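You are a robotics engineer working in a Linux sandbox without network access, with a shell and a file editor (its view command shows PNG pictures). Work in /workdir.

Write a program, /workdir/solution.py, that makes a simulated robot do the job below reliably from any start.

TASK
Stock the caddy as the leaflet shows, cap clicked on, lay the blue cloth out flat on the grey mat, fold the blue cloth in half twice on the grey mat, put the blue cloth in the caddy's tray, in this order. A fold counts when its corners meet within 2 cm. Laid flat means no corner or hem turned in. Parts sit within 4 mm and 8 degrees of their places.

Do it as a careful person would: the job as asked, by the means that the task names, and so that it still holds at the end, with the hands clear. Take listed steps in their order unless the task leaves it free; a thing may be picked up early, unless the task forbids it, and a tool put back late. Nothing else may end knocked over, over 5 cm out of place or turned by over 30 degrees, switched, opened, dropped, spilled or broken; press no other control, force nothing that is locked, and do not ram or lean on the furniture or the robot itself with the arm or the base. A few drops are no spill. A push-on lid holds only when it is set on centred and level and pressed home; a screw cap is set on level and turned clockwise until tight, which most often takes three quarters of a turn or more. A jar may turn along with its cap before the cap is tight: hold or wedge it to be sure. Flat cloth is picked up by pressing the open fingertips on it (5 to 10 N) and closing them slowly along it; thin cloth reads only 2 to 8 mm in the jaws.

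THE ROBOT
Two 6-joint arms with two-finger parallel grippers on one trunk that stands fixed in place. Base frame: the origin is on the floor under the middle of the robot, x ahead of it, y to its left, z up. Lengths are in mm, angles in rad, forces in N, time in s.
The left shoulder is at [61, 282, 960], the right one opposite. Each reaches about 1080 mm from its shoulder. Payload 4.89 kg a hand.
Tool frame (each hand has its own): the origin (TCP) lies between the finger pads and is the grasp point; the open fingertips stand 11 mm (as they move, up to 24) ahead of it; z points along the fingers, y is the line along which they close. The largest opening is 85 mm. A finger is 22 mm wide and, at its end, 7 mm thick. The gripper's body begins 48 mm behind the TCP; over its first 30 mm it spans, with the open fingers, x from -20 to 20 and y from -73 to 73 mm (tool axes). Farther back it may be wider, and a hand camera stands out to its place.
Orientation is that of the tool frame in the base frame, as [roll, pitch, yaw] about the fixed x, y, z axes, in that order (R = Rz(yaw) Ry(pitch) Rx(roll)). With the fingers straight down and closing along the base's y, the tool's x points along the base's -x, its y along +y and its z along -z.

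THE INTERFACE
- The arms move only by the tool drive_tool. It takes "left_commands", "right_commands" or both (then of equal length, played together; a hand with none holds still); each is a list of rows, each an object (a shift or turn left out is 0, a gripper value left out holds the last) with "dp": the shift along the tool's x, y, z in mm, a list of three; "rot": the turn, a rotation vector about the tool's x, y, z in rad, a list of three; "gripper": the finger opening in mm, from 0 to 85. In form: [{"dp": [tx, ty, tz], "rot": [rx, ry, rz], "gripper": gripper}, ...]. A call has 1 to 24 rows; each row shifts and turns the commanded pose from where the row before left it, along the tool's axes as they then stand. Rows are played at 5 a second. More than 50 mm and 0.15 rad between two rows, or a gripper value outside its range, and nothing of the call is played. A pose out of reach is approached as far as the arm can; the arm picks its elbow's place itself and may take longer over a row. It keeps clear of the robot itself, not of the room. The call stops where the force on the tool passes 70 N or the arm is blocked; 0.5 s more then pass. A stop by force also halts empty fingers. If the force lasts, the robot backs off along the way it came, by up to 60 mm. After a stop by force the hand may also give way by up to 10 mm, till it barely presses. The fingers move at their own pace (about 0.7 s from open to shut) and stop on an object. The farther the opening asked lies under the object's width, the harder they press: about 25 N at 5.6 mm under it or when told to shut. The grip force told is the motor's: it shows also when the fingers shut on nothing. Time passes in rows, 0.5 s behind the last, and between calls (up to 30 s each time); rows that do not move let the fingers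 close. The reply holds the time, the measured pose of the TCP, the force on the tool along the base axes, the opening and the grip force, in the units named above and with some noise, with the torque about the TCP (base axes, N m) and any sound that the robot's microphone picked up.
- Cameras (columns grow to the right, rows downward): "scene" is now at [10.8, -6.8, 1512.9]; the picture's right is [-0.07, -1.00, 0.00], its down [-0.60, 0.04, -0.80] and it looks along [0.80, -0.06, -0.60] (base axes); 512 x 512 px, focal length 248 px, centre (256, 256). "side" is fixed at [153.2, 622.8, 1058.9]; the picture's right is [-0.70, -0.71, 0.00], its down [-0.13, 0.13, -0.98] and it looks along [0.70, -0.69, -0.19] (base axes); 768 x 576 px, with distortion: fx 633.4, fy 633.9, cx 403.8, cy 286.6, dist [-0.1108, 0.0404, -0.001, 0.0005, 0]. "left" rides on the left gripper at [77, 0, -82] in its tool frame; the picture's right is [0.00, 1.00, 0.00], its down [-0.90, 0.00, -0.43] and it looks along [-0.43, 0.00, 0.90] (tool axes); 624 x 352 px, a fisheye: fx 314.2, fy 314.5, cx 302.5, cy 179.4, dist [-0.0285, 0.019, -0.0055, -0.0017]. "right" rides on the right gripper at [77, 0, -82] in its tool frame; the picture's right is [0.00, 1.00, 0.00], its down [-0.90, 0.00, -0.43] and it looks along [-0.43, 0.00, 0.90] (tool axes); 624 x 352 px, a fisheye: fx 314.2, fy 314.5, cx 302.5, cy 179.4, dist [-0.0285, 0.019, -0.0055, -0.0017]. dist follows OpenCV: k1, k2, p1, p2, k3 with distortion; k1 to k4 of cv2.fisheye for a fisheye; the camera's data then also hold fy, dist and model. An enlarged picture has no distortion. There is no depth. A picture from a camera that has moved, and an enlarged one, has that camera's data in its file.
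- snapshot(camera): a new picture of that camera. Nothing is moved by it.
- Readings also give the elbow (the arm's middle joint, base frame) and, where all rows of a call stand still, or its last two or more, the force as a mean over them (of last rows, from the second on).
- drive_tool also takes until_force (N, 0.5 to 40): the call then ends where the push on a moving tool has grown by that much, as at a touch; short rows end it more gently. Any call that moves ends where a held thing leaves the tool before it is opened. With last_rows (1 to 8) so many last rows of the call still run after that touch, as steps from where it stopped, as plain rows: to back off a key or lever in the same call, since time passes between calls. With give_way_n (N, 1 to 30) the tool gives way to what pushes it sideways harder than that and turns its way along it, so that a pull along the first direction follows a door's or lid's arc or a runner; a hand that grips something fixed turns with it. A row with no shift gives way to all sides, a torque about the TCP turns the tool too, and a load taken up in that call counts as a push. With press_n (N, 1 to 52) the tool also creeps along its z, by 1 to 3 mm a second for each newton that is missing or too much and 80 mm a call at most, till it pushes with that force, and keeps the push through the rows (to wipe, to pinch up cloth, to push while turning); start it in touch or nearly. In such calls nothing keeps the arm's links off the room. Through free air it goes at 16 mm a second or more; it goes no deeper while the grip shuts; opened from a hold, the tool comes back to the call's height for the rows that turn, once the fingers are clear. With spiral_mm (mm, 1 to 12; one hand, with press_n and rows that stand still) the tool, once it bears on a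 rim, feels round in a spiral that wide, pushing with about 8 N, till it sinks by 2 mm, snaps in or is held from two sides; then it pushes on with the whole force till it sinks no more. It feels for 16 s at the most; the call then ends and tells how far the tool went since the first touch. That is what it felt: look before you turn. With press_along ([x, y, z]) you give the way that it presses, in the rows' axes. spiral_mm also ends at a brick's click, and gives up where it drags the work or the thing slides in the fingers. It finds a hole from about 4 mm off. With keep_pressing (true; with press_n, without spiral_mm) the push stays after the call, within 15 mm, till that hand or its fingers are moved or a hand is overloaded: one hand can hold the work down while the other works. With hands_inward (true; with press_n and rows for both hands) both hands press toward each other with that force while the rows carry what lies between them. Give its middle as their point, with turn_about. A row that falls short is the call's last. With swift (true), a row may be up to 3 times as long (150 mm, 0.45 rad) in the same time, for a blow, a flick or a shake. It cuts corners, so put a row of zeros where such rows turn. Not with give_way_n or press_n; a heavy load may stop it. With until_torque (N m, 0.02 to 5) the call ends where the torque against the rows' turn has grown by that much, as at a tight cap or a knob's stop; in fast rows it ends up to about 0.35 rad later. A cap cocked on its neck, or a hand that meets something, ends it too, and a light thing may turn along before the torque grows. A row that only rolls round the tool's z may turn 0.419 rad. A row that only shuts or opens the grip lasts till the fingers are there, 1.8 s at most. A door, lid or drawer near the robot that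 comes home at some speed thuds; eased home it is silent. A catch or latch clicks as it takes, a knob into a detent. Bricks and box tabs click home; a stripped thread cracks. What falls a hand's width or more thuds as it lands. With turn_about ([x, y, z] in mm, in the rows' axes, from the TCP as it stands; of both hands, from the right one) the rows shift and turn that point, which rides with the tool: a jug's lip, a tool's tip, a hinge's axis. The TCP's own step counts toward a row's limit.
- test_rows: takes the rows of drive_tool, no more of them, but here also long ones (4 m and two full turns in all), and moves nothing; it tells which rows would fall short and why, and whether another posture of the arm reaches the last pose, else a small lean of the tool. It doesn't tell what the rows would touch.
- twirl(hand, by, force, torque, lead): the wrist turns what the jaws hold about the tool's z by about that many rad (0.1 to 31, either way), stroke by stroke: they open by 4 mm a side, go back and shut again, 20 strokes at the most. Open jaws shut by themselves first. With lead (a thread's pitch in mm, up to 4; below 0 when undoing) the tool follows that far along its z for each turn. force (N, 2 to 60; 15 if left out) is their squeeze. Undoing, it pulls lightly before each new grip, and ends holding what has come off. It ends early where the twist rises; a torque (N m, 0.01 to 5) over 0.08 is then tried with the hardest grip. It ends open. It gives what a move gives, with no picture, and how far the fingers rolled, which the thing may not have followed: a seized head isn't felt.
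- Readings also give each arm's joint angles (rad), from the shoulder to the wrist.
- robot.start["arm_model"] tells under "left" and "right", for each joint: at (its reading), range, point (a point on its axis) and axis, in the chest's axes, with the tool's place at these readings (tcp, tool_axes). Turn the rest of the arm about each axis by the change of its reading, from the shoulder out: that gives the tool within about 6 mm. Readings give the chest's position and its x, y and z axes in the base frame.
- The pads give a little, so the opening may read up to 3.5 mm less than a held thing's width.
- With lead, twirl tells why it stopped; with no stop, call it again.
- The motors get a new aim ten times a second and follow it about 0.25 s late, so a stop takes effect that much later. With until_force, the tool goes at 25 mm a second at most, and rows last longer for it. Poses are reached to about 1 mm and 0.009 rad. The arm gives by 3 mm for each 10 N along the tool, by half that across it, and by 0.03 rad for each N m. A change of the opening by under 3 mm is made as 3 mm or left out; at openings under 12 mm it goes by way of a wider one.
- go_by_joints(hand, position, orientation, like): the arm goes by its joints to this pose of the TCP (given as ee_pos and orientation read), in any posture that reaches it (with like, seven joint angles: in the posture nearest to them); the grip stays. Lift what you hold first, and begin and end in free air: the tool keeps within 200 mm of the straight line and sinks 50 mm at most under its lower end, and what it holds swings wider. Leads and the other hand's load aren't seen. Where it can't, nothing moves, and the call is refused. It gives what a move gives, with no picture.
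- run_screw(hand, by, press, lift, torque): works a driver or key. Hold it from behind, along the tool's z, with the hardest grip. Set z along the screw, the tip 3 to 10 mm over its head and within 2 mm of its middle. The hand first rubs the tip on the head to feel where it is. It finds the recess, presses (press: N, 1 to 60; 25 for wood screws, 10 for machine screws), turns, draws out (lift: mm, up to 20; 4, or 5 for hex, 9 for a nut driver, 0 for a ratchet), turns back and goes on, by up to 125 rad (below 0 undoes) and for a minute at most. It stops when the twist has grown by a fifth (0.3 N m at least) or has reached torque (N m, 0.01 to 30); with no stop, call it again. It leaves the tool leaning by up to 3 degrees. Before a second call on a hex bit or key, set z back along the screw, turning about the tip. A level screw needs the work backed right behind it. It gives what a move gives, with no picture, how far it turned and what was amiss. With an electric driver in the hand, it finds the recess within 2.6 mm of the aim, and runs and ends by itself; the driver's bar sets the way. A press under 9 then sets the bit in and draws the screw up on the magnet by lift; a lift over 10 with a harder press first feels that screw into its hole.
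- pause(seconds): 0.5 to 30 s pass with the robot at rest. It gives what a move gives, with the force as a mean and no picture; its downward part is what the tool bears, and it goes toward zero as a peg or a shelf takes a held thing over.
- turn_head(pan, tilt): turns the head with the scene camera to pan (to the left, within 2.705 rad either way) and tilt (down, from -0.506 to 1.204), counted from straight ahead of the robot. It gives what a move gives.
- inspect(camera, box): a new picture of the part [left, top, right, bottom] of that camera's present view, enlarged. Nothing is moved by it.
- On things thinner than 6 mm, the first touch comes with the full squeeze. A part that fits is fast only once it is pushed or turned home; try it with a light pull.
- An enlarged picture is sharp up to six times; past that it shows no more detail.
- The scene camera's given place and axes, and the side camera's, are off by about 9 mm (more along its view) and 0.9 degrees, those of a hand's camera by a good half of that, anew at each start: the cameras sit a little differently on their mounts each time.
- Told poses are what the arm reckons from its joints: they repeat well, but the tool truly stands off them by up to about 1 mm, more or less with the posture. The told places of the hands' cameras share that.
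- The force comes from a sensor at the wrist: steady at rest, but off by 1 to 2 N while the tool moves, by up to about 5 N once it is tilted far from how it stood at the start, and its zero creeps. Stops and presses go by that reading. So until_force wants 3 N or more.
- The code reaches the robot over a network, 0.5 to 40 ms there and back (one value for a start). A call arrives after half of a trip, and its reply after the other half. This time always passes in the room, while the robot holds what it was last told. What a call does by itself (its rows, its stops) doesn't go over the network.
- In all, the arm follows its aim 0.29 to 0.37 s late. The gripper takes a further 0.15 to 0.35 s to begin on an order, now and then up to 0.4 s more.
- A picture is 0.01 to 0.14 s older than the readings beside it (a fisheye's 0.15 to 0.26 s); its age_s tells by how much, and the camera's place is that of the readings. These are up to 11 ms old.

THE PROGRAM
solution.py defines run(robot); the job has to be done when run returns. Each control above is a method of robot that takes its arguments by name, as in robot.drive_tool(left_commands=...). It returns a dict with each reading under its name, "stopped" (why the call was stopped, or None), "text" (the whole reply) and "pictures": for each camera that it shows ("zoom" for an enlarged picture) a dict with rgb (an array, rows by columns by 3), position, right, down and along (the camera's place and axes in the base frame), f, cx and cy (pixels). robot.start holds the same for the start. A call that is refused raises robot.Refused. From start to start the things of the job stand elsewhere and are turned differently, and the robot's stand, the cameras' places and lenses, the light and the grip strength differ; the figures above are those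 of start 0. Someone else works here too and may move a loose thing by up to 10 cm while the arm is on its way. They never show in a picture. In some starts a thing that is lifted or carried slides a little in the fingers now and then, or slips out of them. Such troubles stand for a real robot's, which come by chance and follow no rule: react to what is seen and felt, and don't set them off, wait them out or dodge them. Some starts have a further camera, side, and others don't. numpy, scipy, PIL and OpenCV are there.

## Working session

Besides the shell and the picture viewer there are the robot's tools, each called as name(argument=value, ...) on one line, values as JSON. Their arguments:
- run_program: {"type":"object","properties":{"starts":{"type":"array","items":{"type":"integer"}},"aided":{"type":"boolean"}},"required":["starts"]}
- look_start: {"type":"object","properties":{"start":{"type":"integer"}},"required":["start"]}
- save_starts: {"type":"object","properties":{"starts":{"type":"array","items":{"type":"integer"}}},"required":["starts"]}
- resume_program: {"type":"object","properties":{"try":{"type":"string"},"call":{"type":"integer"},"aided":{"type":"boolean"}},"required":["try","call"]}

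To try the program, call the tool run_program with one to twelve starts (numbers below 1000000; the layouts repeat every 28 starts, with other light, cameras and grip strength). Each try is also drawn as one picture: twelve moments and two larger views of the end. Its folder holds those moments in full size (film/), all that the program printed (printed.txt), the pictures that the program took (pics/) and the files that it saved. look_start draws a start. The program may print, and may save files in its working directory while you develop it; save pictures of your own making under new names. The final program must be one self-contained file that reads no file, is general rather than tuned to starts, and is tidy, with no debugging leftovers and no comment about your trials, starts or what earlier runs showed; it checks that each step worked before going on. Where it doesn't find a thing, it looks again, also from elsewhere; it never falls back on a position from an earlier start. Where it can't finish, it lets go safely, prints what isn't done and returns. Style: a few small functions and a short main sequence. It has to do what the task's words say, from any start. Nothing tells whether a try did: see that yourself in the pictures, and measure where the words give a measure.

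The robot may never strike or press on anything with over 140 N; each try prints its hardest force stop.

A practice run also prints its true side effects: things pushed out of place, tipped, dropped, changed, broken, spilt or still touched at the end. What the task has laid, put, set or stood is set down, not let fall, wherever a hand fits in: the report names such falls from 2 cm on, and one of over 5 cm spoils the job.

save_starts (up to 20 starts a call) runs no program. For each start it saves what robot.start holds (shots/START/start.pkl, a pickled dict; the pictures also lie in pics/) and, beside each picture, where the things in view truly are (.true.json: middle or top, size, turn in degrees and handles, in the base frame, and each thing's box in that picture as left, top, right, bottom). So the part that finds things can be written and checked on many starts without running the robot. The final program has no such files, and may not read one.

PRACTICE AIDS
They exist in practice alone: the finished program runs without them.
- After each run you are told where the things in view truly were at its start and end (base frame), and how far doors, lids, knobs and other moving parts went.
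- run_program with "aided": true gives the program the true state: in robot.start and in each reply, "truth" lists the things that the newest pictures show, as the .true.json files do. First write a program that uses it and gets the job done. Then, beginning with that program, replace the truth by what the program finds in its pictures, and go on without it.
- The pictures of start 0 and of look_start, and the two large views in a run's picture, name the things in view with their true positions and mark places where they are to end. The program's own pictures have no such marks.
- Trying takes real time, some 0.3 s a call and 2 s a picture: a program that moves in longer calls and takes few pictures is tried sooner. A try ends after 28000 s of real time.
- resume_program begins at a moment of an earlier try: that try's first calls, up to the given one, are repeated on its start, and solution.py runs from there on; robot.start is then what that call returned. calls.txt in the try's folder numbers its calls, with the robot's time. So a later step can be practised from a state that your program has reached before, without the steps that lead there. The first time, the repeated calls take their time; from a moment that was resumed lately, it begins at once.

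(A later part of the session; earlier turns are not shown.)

View /tmp/a.png

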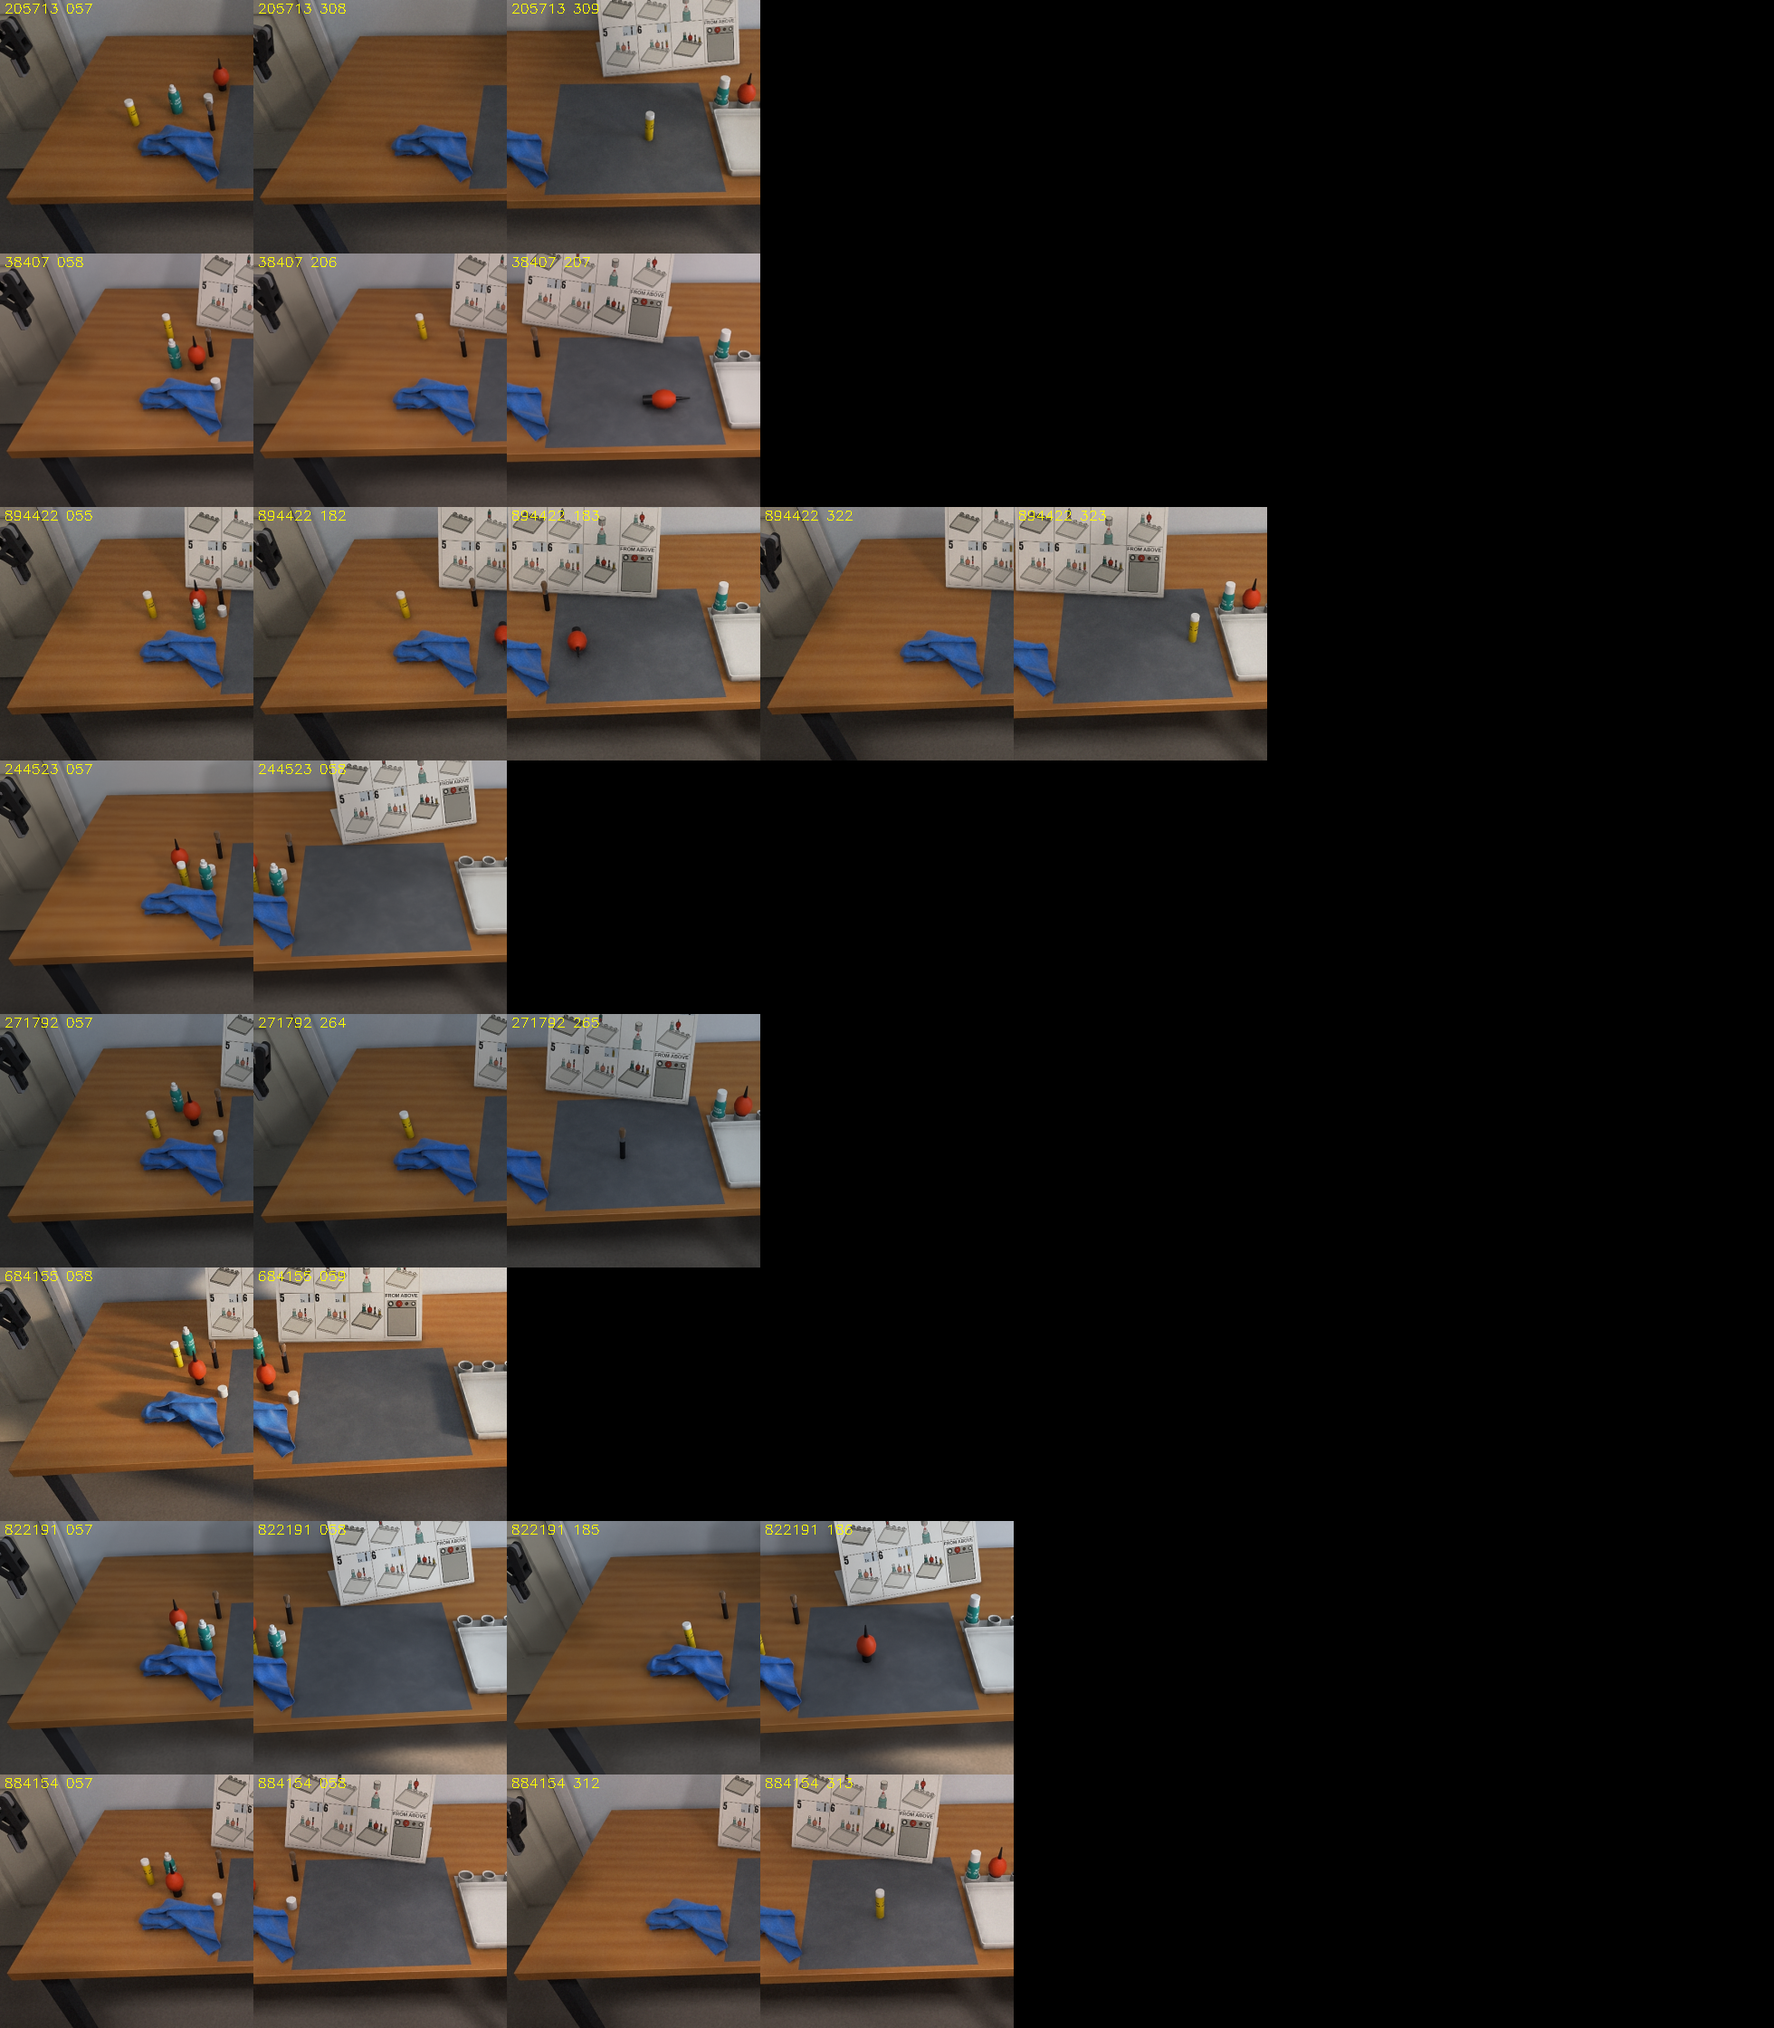

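```bash
cd /workdir; cmp solution.py runs/113_start95293/solution.py && cmp solution.py runs/112_start49220/solution.py && echo "same as tested"; grep -nE "open\(|pickle|truth|trace|Spy|imwrite|print\(|TODO|debug|start [0-9]" solution.py; head -24 solution.py; python3 -c "import ast;ast.parse(open('solution.py').read())"
```

```text
same as tested
1883:        print(f"Stopped: {trouble}. Not done:", "; ".join(name for name, _ in steps))
"""Stocks the lens-care caddy, then lays the blue cloth flat on the grey mat, folds it twice and puts it in the tray.

The mat's edges calibrate the three cameras. Parts and caddy are found by matching their outlines, and the cloth by its
colour. Each step is checked by sight, grip or sound, and is done again where it has failed.
Lengths are in mm, angles in rad and forces in N; places are in the base frame.
"""
import copy
from collections import namedtuple

import cv2
import numpy as np
from scipy import ndimage
from scipy.optimize import least_squares
from scipy.spatial.transform import Rotation


# ---------------------------------------------------------------- geometry

UP = np.array([0.0, 0.0, 1.0])
Pose = namedtuple("Pose", "p R")
Place = namedtuple("Place", "centre angle")     # a point on the table and a heading


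def unit(v):
```

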